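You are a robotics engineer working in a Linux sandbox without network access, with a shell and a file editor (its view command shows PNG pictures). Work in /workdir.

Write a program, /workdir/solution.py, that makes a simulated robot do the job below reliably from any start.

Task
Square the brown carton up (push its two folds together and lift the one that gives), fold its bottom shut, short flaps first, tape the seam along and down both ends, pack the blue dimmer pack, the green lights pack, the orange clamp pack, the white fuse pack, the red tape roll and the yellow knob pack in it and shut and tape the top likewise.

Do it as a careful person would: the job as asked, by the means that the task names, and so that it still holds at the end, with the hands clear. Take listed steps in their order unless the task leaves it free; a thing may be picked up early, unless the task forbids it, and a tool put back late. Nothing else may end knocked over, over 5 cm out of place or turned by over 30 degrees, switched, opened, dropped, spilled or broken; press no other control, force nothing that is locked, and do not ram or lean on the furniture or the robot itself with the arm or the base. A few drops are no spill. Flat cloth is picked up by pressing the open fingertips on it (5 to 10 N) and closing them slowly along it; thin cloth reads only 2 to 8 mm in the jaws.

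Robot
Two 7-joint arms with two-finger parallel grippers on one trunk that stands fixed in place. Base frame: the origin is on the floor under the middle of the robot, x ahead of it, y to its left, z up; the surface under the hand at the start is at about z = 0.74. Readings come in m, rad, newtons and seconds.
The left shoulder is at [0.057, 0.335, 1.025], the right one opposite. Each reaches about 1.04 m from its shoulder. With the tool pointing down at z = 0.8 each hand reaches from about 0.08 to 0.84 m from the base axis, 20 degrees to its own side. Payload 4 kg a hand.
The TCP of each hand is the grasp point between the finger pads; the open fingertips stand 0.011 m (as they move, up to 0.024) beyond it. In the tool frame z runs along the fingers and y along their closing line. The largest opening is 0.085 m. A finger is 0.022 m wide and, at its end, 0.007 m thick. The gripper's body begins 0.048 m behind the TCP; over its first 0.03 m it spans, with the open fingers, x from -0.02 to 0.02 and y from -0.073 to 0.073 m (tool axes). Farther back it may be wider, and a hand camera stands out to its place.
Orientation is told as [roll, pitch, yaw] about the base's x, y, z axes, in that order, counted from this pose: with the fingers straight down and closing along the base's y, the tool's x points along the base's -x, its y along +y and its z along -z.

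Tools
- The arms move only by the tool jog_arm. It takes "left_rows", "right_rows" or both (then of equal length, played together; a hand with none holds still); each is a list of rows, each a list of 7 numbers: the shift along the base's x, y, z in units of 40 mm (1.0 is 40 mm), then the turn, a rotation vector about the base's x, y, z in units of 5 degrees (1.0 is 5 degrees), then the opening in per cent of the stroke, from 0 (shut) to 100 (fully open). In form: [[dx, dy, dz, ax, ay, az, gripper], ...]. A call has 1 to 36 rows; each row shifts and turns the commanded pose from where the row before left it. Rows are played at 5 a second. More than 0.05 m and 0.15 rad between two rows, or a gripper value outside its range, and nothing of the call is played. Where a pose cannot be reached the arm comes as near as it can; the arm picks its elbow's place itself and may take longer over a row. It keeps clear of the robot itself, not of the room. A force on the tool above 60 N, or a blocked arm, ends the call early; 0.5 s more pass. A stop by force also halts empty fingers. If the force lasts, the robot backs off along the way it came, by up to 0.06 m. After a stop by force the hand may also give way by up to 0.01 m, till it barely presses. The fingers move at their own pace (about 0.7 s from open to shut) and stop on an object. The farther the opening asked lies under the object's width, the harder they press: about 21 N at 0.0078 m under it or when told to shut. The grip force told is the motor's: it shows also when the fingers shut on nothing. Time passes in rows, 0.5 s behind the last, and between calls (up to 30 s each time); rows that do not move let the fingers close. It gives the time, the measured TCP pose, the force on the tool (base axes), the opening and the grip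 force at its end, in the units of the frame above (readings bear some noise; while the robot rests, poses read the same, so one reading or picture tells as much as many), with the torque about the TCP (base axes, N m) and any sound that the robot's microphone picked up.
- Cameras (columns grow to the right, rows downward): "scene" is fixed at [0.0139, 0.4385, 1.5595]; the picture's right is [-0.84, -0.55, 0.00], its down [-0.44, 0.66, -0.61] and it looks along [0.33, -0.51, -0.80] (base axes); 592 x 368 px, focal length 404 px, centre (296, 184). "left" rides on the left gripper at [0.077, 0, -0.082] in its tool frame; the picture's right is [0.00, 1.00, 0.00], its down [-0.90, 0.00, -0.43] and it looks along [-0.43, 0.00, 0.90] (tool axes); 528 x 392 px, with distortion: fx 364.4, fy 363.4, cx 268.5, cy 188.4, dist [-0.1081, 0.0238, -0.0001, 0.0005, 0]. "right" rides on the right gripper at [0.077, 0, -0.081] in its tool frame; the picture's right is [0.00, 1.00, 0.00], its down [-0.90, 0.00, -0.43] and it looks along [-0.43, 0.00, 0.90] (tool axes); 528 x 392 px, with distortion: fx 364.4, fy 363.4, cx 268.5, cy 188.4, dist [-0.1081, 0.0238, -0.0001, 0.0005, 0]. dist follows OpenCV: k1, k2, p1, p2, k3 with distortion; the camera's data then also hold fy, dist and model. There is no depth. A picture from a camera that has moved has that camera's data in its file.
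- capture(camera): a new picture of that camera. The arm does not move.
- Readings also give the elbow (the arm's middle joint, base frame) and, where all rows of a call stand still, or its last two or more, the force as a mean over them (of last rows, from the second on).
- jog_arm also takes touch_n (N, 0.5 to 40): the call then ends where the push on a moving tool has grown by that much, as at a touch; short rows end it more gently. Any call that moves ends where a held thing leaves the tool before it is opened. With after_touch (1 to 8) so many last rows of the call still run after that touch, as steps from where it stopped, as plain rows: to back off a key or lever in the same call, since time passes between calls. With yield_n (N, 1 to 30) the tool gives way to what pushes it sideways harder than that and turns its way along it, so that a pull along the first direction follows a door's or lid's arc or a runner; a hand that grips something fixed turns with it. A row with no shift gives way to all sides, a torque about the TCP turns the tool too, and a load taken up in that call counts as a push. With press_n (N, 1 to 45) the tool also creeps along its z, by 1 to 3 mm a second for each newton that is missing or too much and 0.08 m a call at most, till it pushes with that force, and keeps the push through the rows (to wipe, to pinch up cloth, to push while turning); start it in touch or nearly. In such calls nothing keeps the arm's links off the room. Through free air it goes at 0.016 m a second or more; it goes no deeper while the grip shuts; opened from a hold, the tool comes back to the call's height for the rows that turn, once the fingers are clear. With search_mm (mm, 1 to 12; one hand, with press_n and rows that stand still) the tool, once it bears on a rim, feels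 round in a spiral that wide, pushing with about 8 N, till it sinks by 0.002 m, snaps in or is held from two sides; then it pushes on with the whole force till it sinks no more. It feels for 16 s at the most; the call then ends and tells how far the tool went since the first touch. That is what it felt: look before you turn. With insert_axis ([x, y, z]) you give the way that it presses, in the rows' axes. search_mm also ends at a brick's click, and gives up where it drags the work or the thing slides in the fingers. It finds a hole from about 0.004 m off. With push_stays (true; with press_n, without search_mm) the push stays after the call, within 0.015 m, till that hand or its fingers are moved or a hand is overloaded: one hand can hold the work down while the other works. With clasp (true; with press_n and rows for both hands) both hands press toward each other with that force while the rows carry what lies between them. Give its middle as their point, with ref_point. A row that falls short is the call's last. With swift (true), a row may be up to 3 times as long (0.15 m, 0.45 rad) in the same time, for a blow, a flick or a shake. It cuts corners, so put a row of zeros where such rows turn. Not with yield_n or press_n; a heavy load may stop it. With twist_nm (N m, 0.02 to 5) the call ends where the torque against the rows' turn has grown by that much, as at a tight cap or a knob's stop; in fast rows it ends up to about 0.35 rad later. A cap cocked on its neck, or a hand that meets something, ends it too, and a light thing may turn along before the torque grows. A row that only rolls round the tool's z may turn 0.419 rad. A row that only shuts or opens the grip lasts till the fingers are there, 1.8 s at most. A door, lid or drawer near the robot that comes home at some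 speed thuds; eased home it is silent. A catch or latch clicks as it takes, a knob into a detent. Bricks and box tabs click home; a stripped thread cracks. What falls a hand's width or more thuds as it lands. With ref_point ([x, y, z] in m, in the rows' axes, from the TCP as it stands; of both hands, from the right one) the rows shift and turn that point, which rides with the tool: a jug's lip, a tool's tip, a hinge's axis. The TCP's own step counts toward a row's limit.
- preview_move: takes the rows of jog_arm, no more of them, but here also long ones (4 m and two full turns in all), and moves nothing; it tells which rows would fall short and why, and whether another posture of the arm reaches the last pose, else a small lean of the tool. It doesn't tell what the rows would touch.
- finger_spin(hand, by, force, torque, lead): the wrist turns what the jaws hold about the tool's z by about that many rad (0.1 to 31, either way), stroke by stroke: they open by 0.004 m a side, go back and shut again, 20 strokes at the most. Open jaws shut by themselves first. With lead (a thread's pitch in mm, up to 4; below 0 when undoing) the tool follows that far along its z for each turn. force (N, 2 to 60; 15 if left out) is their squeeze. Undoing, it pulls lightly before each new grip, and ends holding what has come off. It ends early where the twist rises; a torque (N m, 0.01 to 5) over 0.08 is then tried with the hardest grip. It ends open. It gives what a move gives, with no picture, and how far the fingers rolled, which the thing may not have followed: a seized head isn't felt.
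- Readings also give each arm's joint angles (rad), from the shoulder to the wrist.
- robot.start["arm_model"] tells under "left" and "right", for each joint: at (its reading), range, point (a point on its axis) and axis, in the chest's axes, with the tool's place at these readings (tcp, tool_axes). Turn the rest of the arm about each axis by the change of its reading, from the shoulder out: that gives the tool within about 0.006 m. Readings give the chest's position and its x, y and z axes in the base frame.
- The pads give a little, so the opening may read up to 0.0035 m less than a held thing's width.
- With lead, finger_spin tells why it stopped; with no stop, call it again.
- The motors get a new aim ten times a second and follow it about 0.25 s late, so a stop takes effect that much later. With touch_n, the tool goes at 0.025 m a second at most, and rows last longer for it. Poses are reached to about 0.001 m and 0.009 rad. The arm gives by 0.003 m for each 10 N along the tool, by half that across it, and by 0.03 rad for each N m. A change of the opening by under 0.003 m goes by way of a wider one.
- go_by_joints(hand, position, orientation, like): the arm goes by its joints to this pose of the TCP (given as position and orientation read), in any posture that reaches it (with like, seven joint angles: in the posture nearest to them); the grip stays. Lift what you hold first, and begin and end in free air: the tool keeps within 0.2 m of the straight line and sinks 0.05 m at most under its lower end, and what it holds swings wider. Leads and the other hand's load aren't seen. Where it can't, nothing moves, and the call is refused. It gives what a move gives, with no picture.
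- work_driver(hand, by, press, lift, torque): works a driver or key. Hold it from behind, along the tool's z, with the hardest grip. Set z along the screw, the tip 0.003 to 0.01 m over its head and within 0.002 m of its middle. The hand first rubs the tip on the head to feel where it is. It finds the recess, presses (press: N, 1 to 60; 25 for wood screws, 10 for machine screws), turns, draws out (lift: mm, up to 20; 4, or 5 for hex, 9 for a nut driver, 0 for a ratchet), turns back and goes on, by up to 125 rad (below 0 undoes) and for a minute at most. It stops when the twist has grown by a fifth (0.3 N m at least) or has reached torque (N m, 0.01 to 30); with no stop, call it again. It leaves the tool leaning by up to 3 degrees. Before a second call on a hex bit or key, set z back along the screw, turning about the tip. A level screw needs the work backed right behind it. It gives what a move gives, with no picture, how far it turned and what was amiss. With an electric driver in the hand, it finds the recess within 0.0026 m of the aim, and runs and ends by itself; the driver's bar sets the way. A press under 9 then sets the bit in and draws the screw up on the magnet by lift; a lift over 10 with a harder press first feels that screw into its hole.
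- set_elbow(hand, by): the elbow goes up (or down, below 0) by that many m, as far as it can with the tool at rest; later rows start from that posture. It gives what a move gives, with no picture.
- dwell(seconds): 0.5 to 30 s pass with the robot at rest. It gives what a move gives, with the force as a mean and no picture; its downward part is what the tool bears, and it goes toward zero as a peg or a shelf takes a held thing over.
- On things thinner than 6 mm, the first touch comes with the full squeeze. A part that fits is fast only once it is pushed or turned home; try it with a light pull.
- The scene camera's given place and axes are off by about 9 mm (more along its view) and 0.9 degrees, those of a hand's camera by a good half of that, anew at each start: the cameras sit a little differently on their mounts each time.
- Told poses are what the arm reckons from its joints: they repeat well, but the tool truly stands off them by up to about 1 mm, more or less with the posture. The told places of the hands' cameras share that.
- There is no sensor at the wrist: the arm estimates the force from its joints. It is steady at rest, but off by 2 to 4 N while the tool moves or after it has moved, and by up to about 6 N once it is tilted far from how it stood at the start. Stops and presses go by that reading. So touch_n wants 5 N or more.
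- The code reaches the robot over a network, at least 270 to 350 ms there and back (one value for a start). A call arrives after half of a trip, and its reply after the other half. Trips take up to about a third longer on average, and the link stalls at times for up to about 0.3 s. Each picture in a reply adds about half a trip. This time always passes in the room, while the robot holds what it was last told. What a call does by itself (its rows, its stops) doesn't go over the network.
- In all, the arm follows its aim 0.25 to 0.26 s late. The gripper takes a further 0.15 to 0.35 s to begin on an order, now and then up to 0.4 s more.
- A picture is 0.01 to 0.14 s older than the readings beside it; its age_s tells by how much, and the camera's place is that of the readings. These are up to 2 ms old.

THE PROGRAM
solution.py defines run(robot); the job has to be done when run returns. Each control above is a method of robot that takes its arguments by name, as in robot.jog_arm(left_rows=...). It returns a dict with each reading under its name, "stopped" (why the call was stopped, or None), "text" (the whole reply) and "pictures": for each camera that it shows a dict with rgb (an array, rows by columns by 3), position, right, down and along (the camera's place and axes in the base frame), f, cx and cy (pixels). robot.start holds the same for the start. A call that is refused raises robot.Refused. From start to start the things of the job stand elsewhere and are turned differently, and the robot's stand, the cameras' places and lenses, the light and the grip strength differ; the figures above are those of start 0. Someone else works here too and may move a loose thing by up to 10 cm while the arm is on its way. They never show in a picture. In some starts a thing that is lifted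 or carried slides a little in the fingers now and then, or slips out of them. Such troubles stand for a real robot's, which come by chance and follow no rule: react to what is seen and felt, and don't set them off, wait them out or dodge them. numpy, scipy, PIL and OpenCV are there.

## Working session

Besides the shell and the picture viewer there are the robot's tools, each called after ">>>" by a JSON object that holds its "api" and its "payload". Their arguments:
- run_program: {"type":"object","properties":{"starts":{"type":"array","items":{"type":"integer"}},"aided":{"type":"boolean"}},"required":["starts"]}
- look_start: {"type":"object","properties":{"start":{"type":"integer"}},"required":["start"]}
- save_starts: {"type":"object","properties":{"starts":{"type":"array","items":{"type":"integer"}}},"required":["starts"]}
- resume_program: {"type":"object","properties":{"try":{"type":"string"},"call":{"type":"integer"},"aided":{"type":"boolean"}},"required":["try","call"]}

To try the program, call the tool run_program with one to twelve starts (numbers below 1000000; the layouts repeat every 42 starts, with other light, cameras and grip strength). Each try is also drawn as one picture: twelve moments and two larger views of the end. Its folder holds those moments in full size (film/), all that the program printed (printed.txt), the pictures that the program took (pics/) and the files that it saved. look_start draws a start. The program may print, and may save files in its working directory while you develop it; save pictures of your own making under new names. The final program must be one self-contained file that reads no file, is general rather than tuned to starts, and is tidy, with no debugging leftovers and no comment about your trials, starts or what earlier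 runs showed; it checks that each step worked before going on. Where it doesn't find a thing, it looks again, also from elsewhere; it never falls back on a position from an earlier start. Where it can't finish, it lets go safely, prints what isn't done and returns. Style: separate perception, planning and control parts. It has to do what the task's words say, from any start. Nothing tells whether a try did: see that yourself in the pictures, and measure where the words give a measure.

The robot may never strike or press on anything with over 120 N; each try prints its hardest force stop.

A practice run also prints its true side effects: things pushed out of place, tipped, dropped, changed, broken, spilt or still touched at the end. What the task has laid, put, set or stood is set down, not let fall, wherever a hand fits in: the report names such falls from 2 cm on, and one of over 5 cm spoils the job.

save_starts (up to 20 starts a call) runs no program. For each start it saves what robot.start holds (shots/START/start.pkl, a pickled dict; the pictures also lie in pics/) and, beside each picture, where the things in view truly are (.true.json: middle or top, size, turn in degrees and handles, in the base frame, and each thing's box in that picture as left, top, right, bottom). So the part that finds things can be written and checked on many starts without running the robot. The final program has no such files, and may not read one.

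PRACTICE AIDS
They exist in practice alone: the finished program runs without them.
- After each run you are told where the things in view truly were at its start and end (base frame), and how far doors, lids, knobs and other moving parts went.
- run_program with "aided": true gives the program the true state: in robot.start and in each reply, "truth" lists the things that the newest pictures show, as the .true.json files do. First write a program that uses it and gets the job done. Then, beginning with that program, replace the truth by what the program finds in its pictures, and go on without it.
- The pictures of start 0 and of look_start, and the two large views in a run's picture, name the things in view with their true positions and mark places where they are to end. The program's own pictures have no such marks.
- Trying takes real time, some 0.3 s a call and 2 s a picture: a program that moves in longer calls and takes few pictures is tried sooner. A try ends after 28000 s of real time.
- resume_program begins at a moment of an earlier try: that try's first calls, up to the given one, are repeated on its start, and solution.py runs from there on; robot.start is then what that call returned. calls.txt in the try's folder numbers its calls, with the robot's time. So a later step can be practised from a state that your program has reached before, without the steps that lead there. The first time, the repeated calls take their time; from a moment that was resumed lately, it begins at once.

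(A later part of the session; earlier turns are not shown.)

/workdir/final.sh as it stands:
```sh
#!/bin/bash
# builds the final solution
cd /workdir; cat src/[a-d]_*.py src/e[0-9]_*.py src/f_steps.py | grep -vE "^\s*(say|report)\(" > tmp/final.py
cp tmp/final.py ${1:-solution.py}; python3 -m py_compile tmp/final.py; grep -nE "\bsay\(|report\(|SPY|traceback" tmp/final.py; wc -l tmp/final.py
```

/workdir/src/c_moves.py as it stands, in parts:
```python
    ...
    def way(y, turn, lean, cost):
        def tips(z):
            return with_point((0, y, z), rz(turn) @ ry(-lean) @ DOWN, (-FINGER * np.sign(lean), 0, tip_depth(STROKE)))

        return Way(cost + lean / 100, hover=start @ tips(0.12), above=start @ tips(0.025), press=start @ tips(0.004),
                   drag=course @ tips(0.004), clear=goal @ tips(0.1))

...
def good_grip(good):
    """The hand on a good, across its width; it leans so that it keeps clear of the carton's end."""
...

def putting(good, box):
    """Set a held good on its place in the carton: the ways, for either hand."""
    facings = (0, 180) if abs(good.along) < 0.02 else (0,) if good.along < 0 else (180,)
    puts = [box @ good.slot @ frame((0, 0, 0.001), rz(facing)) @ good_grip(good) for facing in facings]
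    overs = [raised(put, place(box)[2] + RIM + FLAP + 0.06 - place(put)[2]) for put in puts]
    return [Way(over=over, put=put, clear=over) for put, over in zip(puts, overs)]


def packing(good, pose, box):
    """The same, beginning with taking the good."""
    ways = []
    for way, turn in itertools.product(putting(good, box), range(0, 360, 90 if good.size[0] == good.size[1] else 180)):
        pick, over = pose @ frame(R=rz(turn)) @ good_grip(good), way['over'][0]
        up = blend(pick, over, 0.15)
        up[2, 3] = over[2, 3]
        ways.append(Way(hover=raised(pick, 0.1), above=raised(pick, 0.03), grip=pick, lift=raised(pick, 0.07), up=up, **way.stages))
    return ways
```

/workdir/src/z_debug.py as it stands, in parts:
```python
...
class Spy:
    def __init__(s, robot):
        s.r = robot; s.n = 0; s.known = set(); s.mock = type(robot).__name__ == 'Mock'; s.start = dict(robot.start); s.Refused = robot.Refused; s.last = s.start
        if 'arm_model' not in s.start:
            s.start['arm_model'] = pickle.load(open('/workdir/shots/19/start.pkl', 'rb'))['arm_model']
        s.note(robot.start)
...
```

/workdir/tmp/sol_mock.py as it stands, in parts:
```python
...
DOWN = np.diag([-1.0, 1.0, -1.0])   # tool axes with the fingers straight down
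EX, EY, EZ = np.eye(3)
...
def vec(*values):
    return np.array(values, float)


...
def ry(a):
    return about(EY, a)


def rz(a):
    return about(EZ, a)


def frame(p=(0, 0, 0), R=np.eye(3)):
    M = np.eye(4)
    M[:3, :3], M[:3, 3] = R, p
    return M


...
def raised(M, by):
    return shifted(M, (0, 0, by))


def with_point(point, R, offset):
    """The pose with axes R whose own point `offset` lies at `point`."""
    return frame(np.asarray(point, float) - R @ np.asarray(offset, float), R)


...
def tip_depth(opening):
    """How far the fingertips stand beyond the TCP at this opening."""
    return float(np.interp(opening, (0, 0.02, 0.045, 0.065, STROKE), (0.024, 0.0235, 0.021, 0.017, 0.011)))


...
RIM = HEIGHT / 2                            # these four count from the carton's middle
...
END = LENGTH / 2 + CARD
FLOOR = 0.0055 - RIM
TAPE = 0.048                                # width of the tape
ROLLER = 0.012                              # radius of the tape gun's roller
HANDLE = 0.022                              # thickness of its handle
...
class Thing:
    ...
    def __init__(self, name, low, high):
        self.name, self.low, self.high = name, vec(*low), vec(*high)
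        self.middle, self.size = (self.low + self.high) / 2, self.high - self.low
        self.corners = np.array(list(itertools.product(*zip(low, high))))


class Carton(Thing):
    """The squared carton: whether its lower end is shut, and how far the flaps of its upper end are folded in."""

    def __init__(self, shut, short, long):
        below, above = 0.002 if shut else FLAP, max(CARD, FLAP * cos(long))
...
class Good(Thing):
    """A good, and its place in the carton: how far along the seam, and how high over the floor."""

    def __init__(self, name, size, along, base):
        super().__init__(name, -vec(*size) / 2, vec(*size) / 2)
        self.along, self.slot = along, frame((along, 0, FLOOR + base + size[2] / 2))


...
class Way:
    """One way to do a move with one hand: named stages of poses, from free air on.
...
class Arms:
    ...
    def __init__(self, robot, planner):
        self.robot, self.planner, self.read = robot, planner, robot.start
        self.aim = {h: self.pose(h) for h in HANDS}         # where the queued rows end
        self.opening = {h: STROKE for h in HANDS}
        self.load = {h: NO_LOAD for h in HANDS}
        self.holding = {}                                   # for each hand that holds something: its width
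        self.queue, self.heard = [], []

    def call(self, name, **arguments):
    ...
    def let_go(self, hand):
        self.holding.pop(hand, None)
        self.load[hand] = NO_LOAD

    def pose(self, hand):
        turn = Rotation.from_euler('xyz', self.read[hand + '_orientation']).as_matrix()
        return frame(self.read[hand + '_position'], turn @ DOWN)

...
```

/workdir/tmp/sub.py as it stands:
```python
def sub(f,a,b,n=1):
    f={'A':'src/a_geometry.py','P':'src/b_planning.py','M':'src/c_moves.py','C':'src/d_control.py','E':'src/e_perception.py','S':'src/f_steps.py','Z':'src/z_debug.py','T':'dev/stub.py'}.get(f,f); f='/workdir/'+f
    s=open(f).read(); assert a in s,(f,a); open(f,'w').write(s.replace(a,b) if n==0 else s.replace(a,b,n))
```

View /workdir/tmp/m.png

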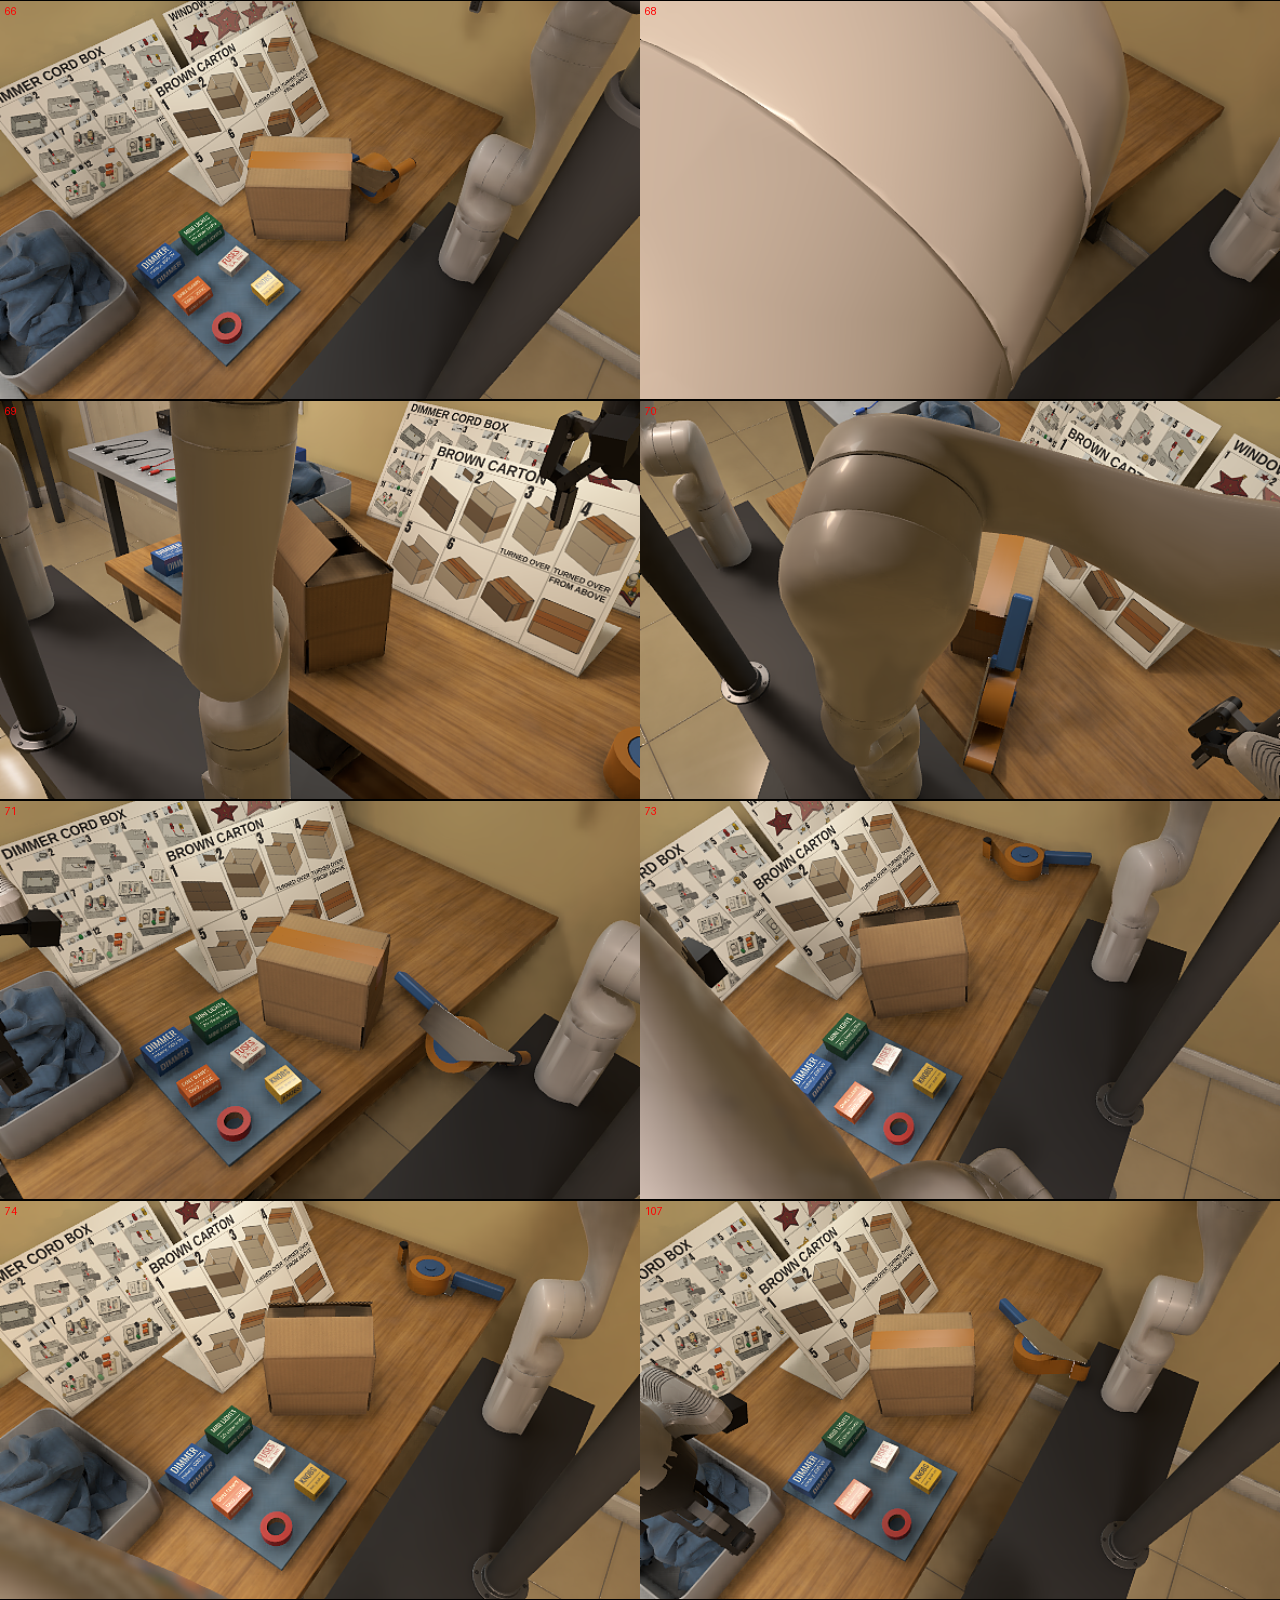

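```bash
cd /workdir && rm -f last.txt && ./final.sh && grep -l "lost its hold" runs/*/out.txt | while read f; do echo "== $f"; grep -B3 -A3 "lost its hold" $f | cut -c1-200 | head -14; done | head -150
```

```text
2172 tmp/final.py
== runs/052_start56/out.txt
[233 663s] STEP 9 pack the white fuse pack call 233 cpu 139 real 922
[237 671s] gripped white fuse pack L F[-1.  1.  2.] e[ 0. -0.  0.] w35.9 R F[ 0. -0.  2.] e[0. 0. 1.] w85.3
  [238] TEXT ['stopped in row 8 (left hand): the held thing left the tool; the commanded pose is now the measured one']
[238 674s] TROUBLE the left hand has lost its hold ['pack', 'play', '<lambda>', 'check_hold']
[238 674s]  L F[-3. -1. -1.] e[0. 0. 0.] w0.0 R F[ 1. -1.  0.] e[0. 0. 0.] w85.3
[243 683s] gripped white fuse pack L F[-1. -0.  0.] e[ 1. -0.  0.] w35.9 R F[-0. -1.  1.] e[0. 1. 0.] w85.3
[245 686s]    hand 0.86 0.87 [-0.  0.  4.] -2.0
== runs/054_start59/out.txt
[157 477s]   spot station 18.7s [ 0.38  -0.244] 50 0.4 [0.1 0.2 0.  0.3 0.  0.  0. ]
[157 477s]   plan turn_over swing_to 13.6s cost 100.0 []
[161 516s] pinched L F[ 1.  2. -1.] e[-0.  0.  1.] w3.6 R F[ 2. -0.  1.] e[ 0. -0. -0.] w60.0
Trying again to turn the carton over: the left hand has lost its hold.
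[163 522s] TROUBLE ['turn_over', 'swing_to', 'play', '<lambda>', 'check_hold']
[163 522s]  L F[ 0.  0. -1.] e[ 0. -0.  0.] w40.0 R F[ 1. -1.  2.] e[-1.  1. -1.] w61.2
  [164] TEXT ['right hand out of reach, approached as far as the arm can: row 5 (row 5: joint 6, 7 at its end (1 is at the shoulder); short by 0.02 m and 0.0 rad)']
--
[197 639s] put L F[0. 2. 4.] e[ 1. -0.  4.] w50.0 R F[-1. -1.  1.] e[-0.  1. -0.] w84.8
[200 644s] packed blue dimmer pack [-0. -1. -0.] 0 0
[200 644s] STEP 9 pack the green lights pack call 200 cpu 186 real 1073
Trying again to pack the green lights pack: the left hand has lost its hold.
[205 659s] TROUBLE ['pack', 'take', 'grip', 'grasp', '<lambda>', 'check_hold']
[205 659s]  L F[ 0. -0.  1.] e[0. 0. 0.] w0.0 R F[-1.  0.  0.] e[0. 0. 0.] w84.8
== runs/054_start62/out.txt
[94 296s] STEP 5 tape the bottom call 94 cpu 91 real 527
[96 302s] find GUN r [ 0.651 -0.677] 0 off 3 e0.54 c0.91 s1.00 err [-0.4 -1.1  0.   0.1] 
[101 313s] gripped L F[-1. -1. -1.] e[ 0. -0.  0.] w85.1 R F[-1.  1.  2.] e[ 0. -0.  0.] w22.1
Trying again to tape the bottom: the right hand has lost its hold.
[104 319s] TROUBLE ['tape', 'take_gun', 'play', '<lambda>', 'check_hold']
[104 319s]  L F[-2. -1. -1.] e[0. 0. 0.] w85.1 R F[2. 1. 0.] e[0. 0. 0.] w0.0
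[107 323s] find GUN r [ 0.657 -0.698] 14 off 60 e0.52 c0.65 s0.95 err [-0.1 -0.5  0.   0.1] 
== runs/054_start64/out.txt
[107 312s] gripped L F[-2. -0.  1.] e[-0.  0. -0.] w85.1 R F[-1.  0.  3.] e[ 0. -0.  0.] w22.0
[110 318s] lifted L F[-2. -0. -0.] e[-0. -0. -0.] w85.1 R F[ 0.  0. -3.] e[-0. -0.  0.] w22.0
  [111] TEXT ['heard: thud', 'stopped in row 21 (right hand): the held thing left the tool; the commanded pose is now the measured one']
Trying again to tape the bottom: the right hand has lost its hold.
[111 325s] TROUBLE ['tape', 'reach_for', 'approach', 'approach', 'swing', 'play', '<lambda>', 'check_hold']
[111 325s]  L F[-1. -2.  1.] e[0. 0. 0.] w70.3 R F[-1. -1. -1.] e[0. 0. 0.] w0.0
[114 330s] find GUN r [ 0.536 -0.755] 0 off 41 e0.51 c0.59 s1.00 err [-0.8 -1.1  0.  -0.6] 
--
[250 711s] put L F[-0. -0. -0.] e[-0. -1. -0.] w85.1 R F[-1. -0.  2.] e[ 0. -0. -1.] w54.0
[253 715s] packed red tape roll [-1. -0.  0.] 63 0
[253 715s] STEP 13 pack the yellow knob pack call 253 cpu 167 real 1157
Trying again to pack the yellow knob pack: the right hand has lost its hold.
[258 725s] TROUBLE ['pack', 'take', 'grip', 'grasp', '<lambda>', 'check_hold']
[258 725s]  L F[0. 0. 1.] e[0. 0. 0.] w85.1 R F[-1. -1.  0.] e[0. 0. 0.] w0.0
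```

>>> {"api": "run_program", "payload": {"starts": [129]}}

```text
start 129: the program ran to its end; ended at 1030 s after 352 calls; force stops 0; side effects: none; picture: runs/056_start129/film.png
truly, at the start (base frame, m): brown carton middle [0.474, -0.268, 0.742], turned -102.0 degrees; blue dimmer pack middle [0.664, 0.048, 0.771], turned -87.0 degrees; brown carton inside top [0.43, -0.259, 0.813], turned -102.0 degrees; green lights pack middle [0.666, -0.058, 0.771], turned -91.0 degrees; orange clamp pack middle [0.564, 0.047, 0.766], turned -92.0 degrees; white fuse pack middle [0.566, -0.059, 0.762], turned -85.0 degrees; red tape roll middle [0.466, 0.045, 0.76], turned -89.0 degrees; yellow knob pack middle [0.468, -0.061, 0.765], turned -93.0 degrees; goods board middle [0.565, -0.005, 0.745], turned -89.0 degrees; brown carton back top flap middle [0.53, -0.423, 0.751], turned to 0.0 degrees (shut 90.0, open 0.0); brown carton right top flap middle [0.52, -0.452, 0.744], turned to -0.0 degrees (shut 90.0, open 0.0); brown carton back wall middle [0.445, -0.405, 0.751], turned to 178.0 degrees (shut 90.0, open 0.0); brown carton right wall middle [0.439, -0.435, 0.744], turned to 2.0 degrees (shut 90.0, open 0.0); blue tape gun middle [0.511, -0.668, 0.769], turned -4.0 degrees; brown carton right bottom flap middle [0.358, -0.418, 0.744], turned to -0.0 degrees (shut 90.0, open 0.0); brown carton back bottom flap middle [0.361, -0.388, 0.751], turned to 0.0 degrees (shut 90.0, open 0.0)
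truly, at the end (base frame, m): brown carton middle [0.403, -0.209, 0.792], turned 34.0 degrees; blue tape gun middle [0.497, -0.669, 0.769], turned -6.0 degrees
truly, parts that move: brown carton back top flap turns from 90 (shut) to 0 (open) degrees: 0 at the start, -19.4 to 90.3 on the way, 90.1 at the end; brown carton right top flap turns from 90 (shut) to 0 (open) degrees: -0 at the start, -0 to 94.6 on the way, 90 at the end; brown carton back wall turns from 90 (shut) to 0 (open) degrees: 178 at the start, 45 to 178 on the way, 92.3 at the end; brown carton right wall turns from 90 (shut) to 0 (open) degrees: 2 at the start, 2 to 135 on the way, 87.7 at the end; brown carton right bottom flap turns from 90 (shut) to 0 (open) degrees: -0 at the start, -0 to 99.4 on the way, 89.7 at the end; brown carton back bottom flap turns from 90 (shut) to 0 (open) degrees: 0 at the start, -22 to 90.3 on the way, 90 at the end; brown carton front bottom flap turns from 90 (shut) to 0 (open) degrees: 0 at the start, -20.1 to 90.4 on the way, 90 at the end; brown carton left wall turns from 90 (shut) to 0 (open) degrees: 2 at the start, 2 to 135 on the way, 87.7 at the end
Trying again to tape the top: the carton is still as it was.
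The carton is packed, shut and taped.
```

View /workdir/runs/056_start129/film.png

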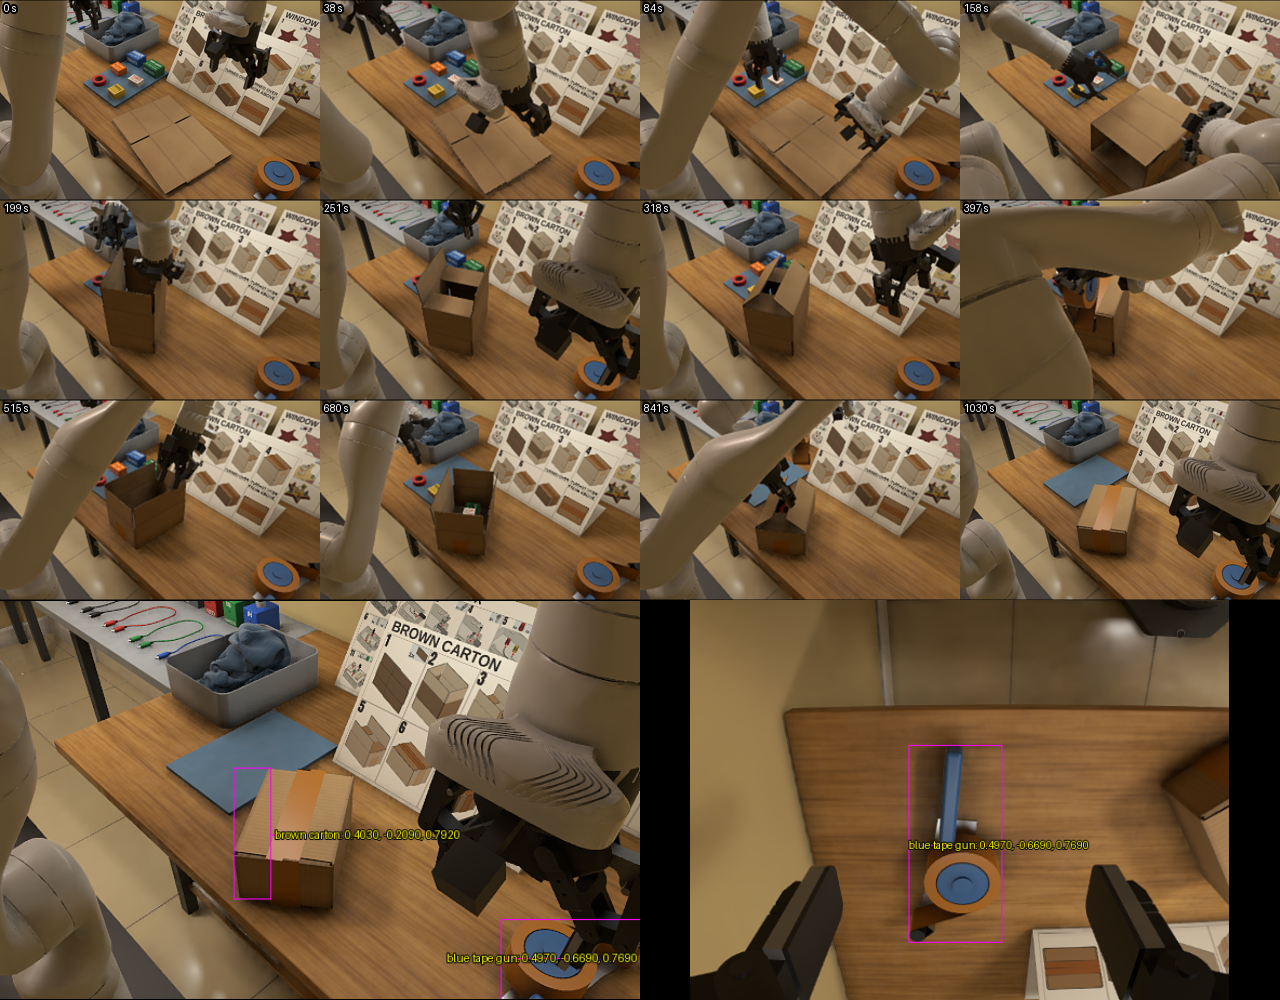

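```bash
cd /workdir && cp solution.py old/fallback56.py; ls runs/056_start129 runs/056_start129/pics | head -30; tail -90 runs/056_start129/calls.txt | cut -c1-120
```

```text
runs/056_start129:
calls.txt
film
film.png
pics
printed.txt
solution.py

runs/056_start129/pics:
000_left.json
000_left.png
000_right.json
000_right.png
000_scene.json
000_scene.png
002_left.json
002_left.png
003_right.json
003_right.png
006_left.json
006_left.png
007_right.json
007_right.png
009_right.json
009_right.png
012_left.json
012_left.png
013_right.json
013_right.png
015_left.json
263 782.0 s jog_arm
264 786.6 s jog_arm
265 790.7 s jog_arm
266 793.0 s jog_arm
267 798.5 s jog_arm
268 800.9 s jog_arm
269 805.6 s jog_arm
270 807.3 s jog_arm
271 807.6 s capture
272 813.6 s jog_arm
273 813.9 s capture
274 817.7 s jog_arm
275 818.0 s capture
276 820.1 s jog_arm
277 822.1 s jog_arm
278 824.4 s jog_arm
279 827.0 s jog_arm
280 828.5 s jog_arm
281 830.7 s jog_arm
282 833.3 s jog_arm
283 836.5 s go_by_joints
284 839.8 s go_by_joints
285 840.9 s jog_arm
286 841.2 s capture
287 844.6 s jog_arm
288 847.6 s jog_arm
289 849.5 s jog_arm
290 850.6 s jog_arm
291 855.5 s jog_arm
292 857.0 s jog_arm
293 859.2 s jog_arm
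294 866.4 s jog_arm
295 868.6 s jog_arm
296 870.7 s jog_arm
297 874.2 s jog_arm
298 875.6 s jog_arm
299 877.6 s jog_arm
300 880.7 s jog_arm
301 882.4 s jog_arm
302 885.4 s jog_arm
303 889.6 s jog_arm
304 893.0 s jog_arm
305 897.4 s jog_arm
306 899.6 s jog_arm
307 901.1 s jog_arm
308 905.3 s jog_arm
309 905.6 s capture
310 910.2 s jog_arm
311 912.1 s jog_arm
312 912.4 s capture
313 915.1 s jog_arm
314 915.5 s capture
315 918.3 s jog_arm
316 921.1 s jog_arm
317 922.8 s jog_arm
318 925.4 s jog_arm
319 926.7 s jog_arm
320 928.9 s jog_arm
321 935.1 s jog_arm
322 938.0 s go_by_joints
323 941.1 s go_by_joints
324 942.1 s jog_arm
325 942.5 s capture
326 946.4 s jog_arm
327 949.4 s jog_arm
328 951.3 s jog_arm
329 952.5 s jog_arm
330 957.5 s jog_arm
331 958.9 s jog_arm
332 961.9 s jog_arm
333 969.1 s jog_arm
334 972.4 s jog_arm
335 975.4 s jog_arm
336 978.9 s jog_arm
337 980.4 s jog_arm
338 982.5 s jog_arm
339 985.5 s jog_arm
340 988.2 s jog_arm
341 990.0 s jog_arm
342 995.2 s jog_arm
343 997.8 s jog_arm
344 1002.2 s jog_arm
345 1004.3 s jog_arm
346 1005.7 s jog_arm
347 1009.6 s jog_arm
348 1009.9 s capture
349 1020.2 s jog_arm
350 1020.5 s capture
351 1026.3 s jog_arm
352 1029.6 s jog_arm
```

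```bash
cd /workdir && cp -r src old/v56 && cat tmp/sub.py dev/pv.py dry.sh dryall.sh dev/ck.py && ls runs/054_start58 runs/054_start60 | head -40 && grep -h "STEP 8" runs/054_*/out.txt
```

```text
def sub(f,a,b,n=1):
    f={'A':'src/a_geometry.py','P':'src/b_planning.py','M':'src/c_moves.py','C':'src/d_control.py','E':'src/e_perception.py','S':'src/f_steps.py','Z':'src/z_debug.py','T':'dev/stub.py'}.get(f,f); f='/workdir/'+f
    s=open(f).read(); assert a in s,(f,a); open(f,'w').write(s.replace(a,b) if n==0 else s.replace(a,b,n))
"""offline perception bench"""
import sys,time,glob,os,pickle
sys.path.insert(0,'/workdir/dev')
from data import *
for _f in sorted(glob.glob('/workdir/src/[a-c]_*.py'))+sorted(glob.glob('/workdir/src/e[0-9]_*.py')): exec(compile(open(_f).read(),_f,'exec'))
np.set_printoptions(precision=3,suppress=True,linewidth=170)
_s=open('/workdir/dev/stub.py').read(); exec(_s[_s.index('def shear_of'):_s.index('class Eyes')])
_st=pickle.load(open('/workdir/shots/19/start.pkl','rb')); PL=Planner(_st,Room())
def tool(read,h): return frame(read[h+'_position'],Rotation.from_euler('xyz',read[h+'_orientation']).as_matrix()@DOWN)
def mkview(f,cam,read,mount=None):
    v=View(picture(f),Flaws(*mount) if mount else Flaws()); v.file=f; v.cam=cam
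    if cam!='scene':
        for c in finger_hulls(read[cam+'_width']): v.hide_hull(apply(tool(read,cam),c))
    for h in HANDS:
        if h!=cam: v.hide_balls(PL.chains[h].balls(np.array(read[h+'_joint angles'])))
    return v
def mounts(run):
    f=f'/workdir/runs/{run}/flaws.pkl'
    if not os.path.exists(f):
        M={}
        for d in load(run):
            if d['kind']=='calibrate' and d['cams'][0] not in M:
                vs=[mkview(*a) for a in zip(d['files'],d['cams'],d['reads'])]; M[d['cams'][0]]=(mount_error(vs),white_of(d['cams'][0],vs))
        pickle.dump(M,open(f,'wb'))
    return pickle.load(open(f,'rb'))
def views(d):
    M=mounts(d['run']); return [mkview(f,c,r,M[c]) for f,c,r in zip(d['files'],d['cams'],d.get('reads') or [d['read']]*9)]
def sheet(ims,cols,scale=1,out='/workdir/tmp/m.png'):
    ims=[cv2.resize(i,None,fx=scale,fy=scale,interpolation=cv2.INTER_AREA) if scale!=1 else i for i in ims]
    H=max(i.shape[0] for i in ims);W=max(i.shape[1] for i in ims)
    ims=[cv2.copyMakeBorder(i,0,H-i.shape[0],0,W-i.shape[1],0) for i in ims]
    while len(ims)%cols: ims.append(np.zeros_like(ims[0]))
    cv2.imwrite(out,np.vstack([np.hstack(ims[i:i+cols]) for i in range(0,len(ims),cols)])[...,::-1])
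def draw(v,thing,pose,shape,colour=(0,255,0),im=None):
    im=v.rgb.copy() if im is None else im; m=marks_of(model_of(thing,shape),pose,v,0.004); u,w,_=v.pixels(apply(pose,m.points))
    for a,b in zip(u,w):
        if abs(a)<2000 and abs(b)<2000: cv2.circle(im,(int(a*16),int(b*16)),8,colour,-1,cv2.LINE_AA,4)
    return im
def label(im,t): cv2.putText(im,t,(4,18),0,0.6,(255,255,0),1,cv2.LINE_AA); return im
def thing_of(d):
    t=globals().get(d['thing']) or [g for g in GOODS if g.name==d['thing']][0]
    if t in (TUBE,OPEN):
        a=[x['now'] for n,x in d['truth'].items() if n.startswith(('brown carton left','brown carton right')) and n.endswith(('bottom' if t is TUBE else 'top')+' flap') and x['at']>=d['n']-12]
        if a and max(a)>45: t=BOTTOM_BEGUN if t is TUBE else TOP_BEGUN
    return t
def error(thing,pose,T):
    per=90 if thing.name.startswith('yellow') else 360 if thing in (FLAT,GUN) else 180
    R=pose[:3,:3]@T[:3,:3].T
    return np.r_[(place(pose)-place(T))[:2]*1000, 0 if 'red' in thing.name else wrap(atan2(R[1,0],R[0,0]),per)]
#!/bin/bash
cd /workdir/tmp/w; OMP_NUM_THREADS=1 OPENBLAS_NUM_THREADS=1 python3 -u ../../dev/mock.py "$@" | cut -c1-${W:-200} | grep -v "\] lag\|\] push\|\] 0$\|\] \[\]"
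#!/bin/bash
cd /workdir; cp solution.py tmp/sol_mock.py; mkdir -p tmp/dry; L=${@:-$(seq 0 41)}
for n in $L; do echo $n; done | SOL=/workdir/tmp/sol_mock.py nice xargs -P 2 -I{} sh -c './dry.sh {} > tmp/dry/{}.txt 2>&1'
"""job as it stood at a checkpoint, on the mock"""
import sys,pickle,os,numpy as np
sys.path.insert(0,'/workdir/dev'); from mock import Mock
exec(compile(open('/workdir/solution.py').read(),'solution.py','exec'))
def job_at(run,i):
    global SPY
    n=int(run.split('start')[1]); m=Mock(globals(),n); d=pickle.load(open(f'/workdir/runs/{run}/ck_{i}.pkl','rb'))
    for l in open(f'/workdir/runs/{run}/log.txt'):
        k,_,_,r=eval(l,dict(array=np.array,np=np))
        if k<=d['n']: last=r
    for h in HANDS: m.q[h]=np.array(last[h+'_joint angles']); m.cmd[h]=m.pose(h)
    m.start.update({k:v for k,v in m.reply().items() if k!='pictures'}); SPY=Spy(m); job=Job(SPY)
    job.room.__dict__.update(d['room']); job.poses=d['poses']; job.carton=globals()[d['carton']]; job.shape=d['shape']; SPY.known=set(job.poses); return job
runs/054_start58:
calls.txt
ck_0.pkl
ck_1.pkl
ck_10.pkl
ck_11.pkl
ck_12.pkl
ck_13.pkl
ck_14.pkl
ck_15.pkl
ck_16.pkl
ck_17.pkl
ck_18.pkl
ck_2.pkl
ck_3.pkl
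ck_4.pkl
ck_5.pkl
ck_6.pkl
ck_7.pkl
ck_8.pkl
ck_9.pkl
film
film.png
flaws.pkl
log.txt
looks.pkl
mounts.pkl
out.txt
pics
printed.txt
solution.py

runs/054_start60:
calls.txt
ck_0.pkl
ck_1.pkl
ck_10.pkl
ck_11.pkl
ck_12.pkl
ck_13.pkl
[170 545s] STEP 8 pack the blue dimmer pack call 170 cpu 141 real 927
[187 618s] STEP 8 pack the blue dimmer pack call 187 cpu 172 real 1000
[187 608s] STEP 8 pack the blue dimmer pack call 187 cpu 184 real 1031
[182 578s] STEP 8 pack the blue dimmer pack call 182 cpu 157 real 989
[182 564s] STEP 8 pack the blue dimmer pack call 182 cpu 149 real 970
[224 692s] STEP 8 pack the blue dimmer pack call 224 cpu 172 real 1145
[196 572s] STEP 8 pack the blue dimmer pack call 196 cpu 153 real 968
```

```bash
cd /workdir && cat > tmp/e1.py <<'EOF'
from sub import sub
sub('A','''        self.corners = np.array(list(itertools.product(*zip(low, high))))

''','''        self.corners = np.array(list(itertools.product(*zip(low, high))))

    def lies(self):
        """The ways in which it may come to lie after a fall."""
        return [self]

''')
sub('A','''    def __init__(self, name, size, along, base):
        super().__init__(name, -vec(*size) / 2, vec(*size) / 2)
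        self.along, self.slot = along, frame((along, 0, FLOOR + base + size[2] / 2))
''','''    def __init__(self, name, size, along=0.0, base=0.0):
        super().__init__(name, -vec(*size) / 2, vec(*size) / 2)
        self.along, self.base = along, base

    def slot(self, along):
        return frame((along, 0, FLOOR + self.base + self.high[2]))

    def lies(self):
        """Flat, or on an edge face: then y runs along what was its height."""
        length, width, height = self.size
        sizes = () if 'roll' in self.name else {(length, height, width), (width, height, length)}
        return [self] + [Good(self.name, size) for size in sorted(sizes)]
''')
sub('A','''FLOOR = 0.0055 - RIM
''','''FLOOR = 0.0055 - RIM
HEADROOM = 0.088                            # from its floor up to its shut flaps
''')
sub('M','''def putting(good, box):
    """Set a held good on its place in the carton: the ways, for either hand."""
    facings = (0, 180) if abs(good.along) < 0.02 else (0,) if good.along < 0 else (180,)
    puts = [box @ good.slot @ frame((0, 0, 0.001), rz(facing)) @ good_grip(good) for facing in facings]''','''def putting(good, box, along):
    """Set a held good on a place in the carton: the ways, for either hand."""
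    facings = (0, 180) if abs(along) < 0.02 else (0,) if along < 0 else (180,)
    puts = [box @ good.slot(along) @ frame((0, 0, 0.001), rz(facing)) @ good_grip(good) for facing in facings]''')
sub('M','itertools.product(putting(good, box), range','itertools.product(putting(good, box, good.along), range')
open('/workdir/src/c_moves.py','a').write('''

def fetching(good, lie, pose, home):
    """Bring a fallen good back to its own place; unless it lies flat, the hand tips it over on the way."""
    leans = [(a, a) for a in (0, 25, -25, 45, -45)] if lie is good else [(a, a - 80 * np.sign(a)) for a in (25, -25, 40, -40, 55, -55)]
    ways = []
    for turn, (first, last), facing in itertools.product(range(0, 360, 90) if lie is good else (90, 270), leans, (0, 180)):
        width = lie.size[(1 + turn // 90) % 2]
        tips = (0, 0, tip_depth(width))
        pick = pose @ with_point(EZ * min(0, 0.011 - lie.high[2]) * (lie is good) * 0, rz(turn) @ ry(first) @ DOWN, tips)
        put = home @ with_point(EZ * (0.001 + 0.005 * (first != last)), rz(facing + 90 * (width != good.size[1])) @ ry(last) @ DOWN, tips)
        back = frame((0, 0, -0.04))
        ways.append(Way(8 * width + abs(first) / 100, goal=width, hover=raised(pick @ back, 0.06), above=pick @ back, grip=pick, lift=raised(pick, 0.09),
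                        over=raised(put, 0.09), put=put, clear=[put @ back, raised(put @ back, 0.06)]))
    return ways
''')
sub('C','''        self.queue, self.heard = [], []
''','''        self.last_held = frame()                            # where a hand was when it last ceased to hold something
        self.queue, self.heard = [], []
''')
sub('C','''        self.holding.pop(hand, None)
''','''        if self.holding.pop(hand, None):
            self.last_held = self.pose(hand)
''')
EOF
cd tmp && python3 e1.py; grep -n "\.slot" ../src/*.py ../dev/*.py q7.py
```

```text
../src/c_moves.py:304:    puts = [box @ good.slot(along) @ frame((0, 0, 0.001), rz(facing)) @ good_grip(good) for facing in facings]
../src/f_steps.py:547:        slot = self.box @ good.slot
../dev/stub.py:80:    log_look('packed', [view], thing=good.name, near=pose @ inverse(good.slot)); t = TRUTH.get(good.name); out = _lies_at(good, view, pose)
q7.py:20:            f=Fitter(thing,vs); near=d['near']@thing.slot; fit=f.finish(f.best_pose(near,(),(0.035,0.035),30),()); ok=lies_at(thing,vs[0],near)
```

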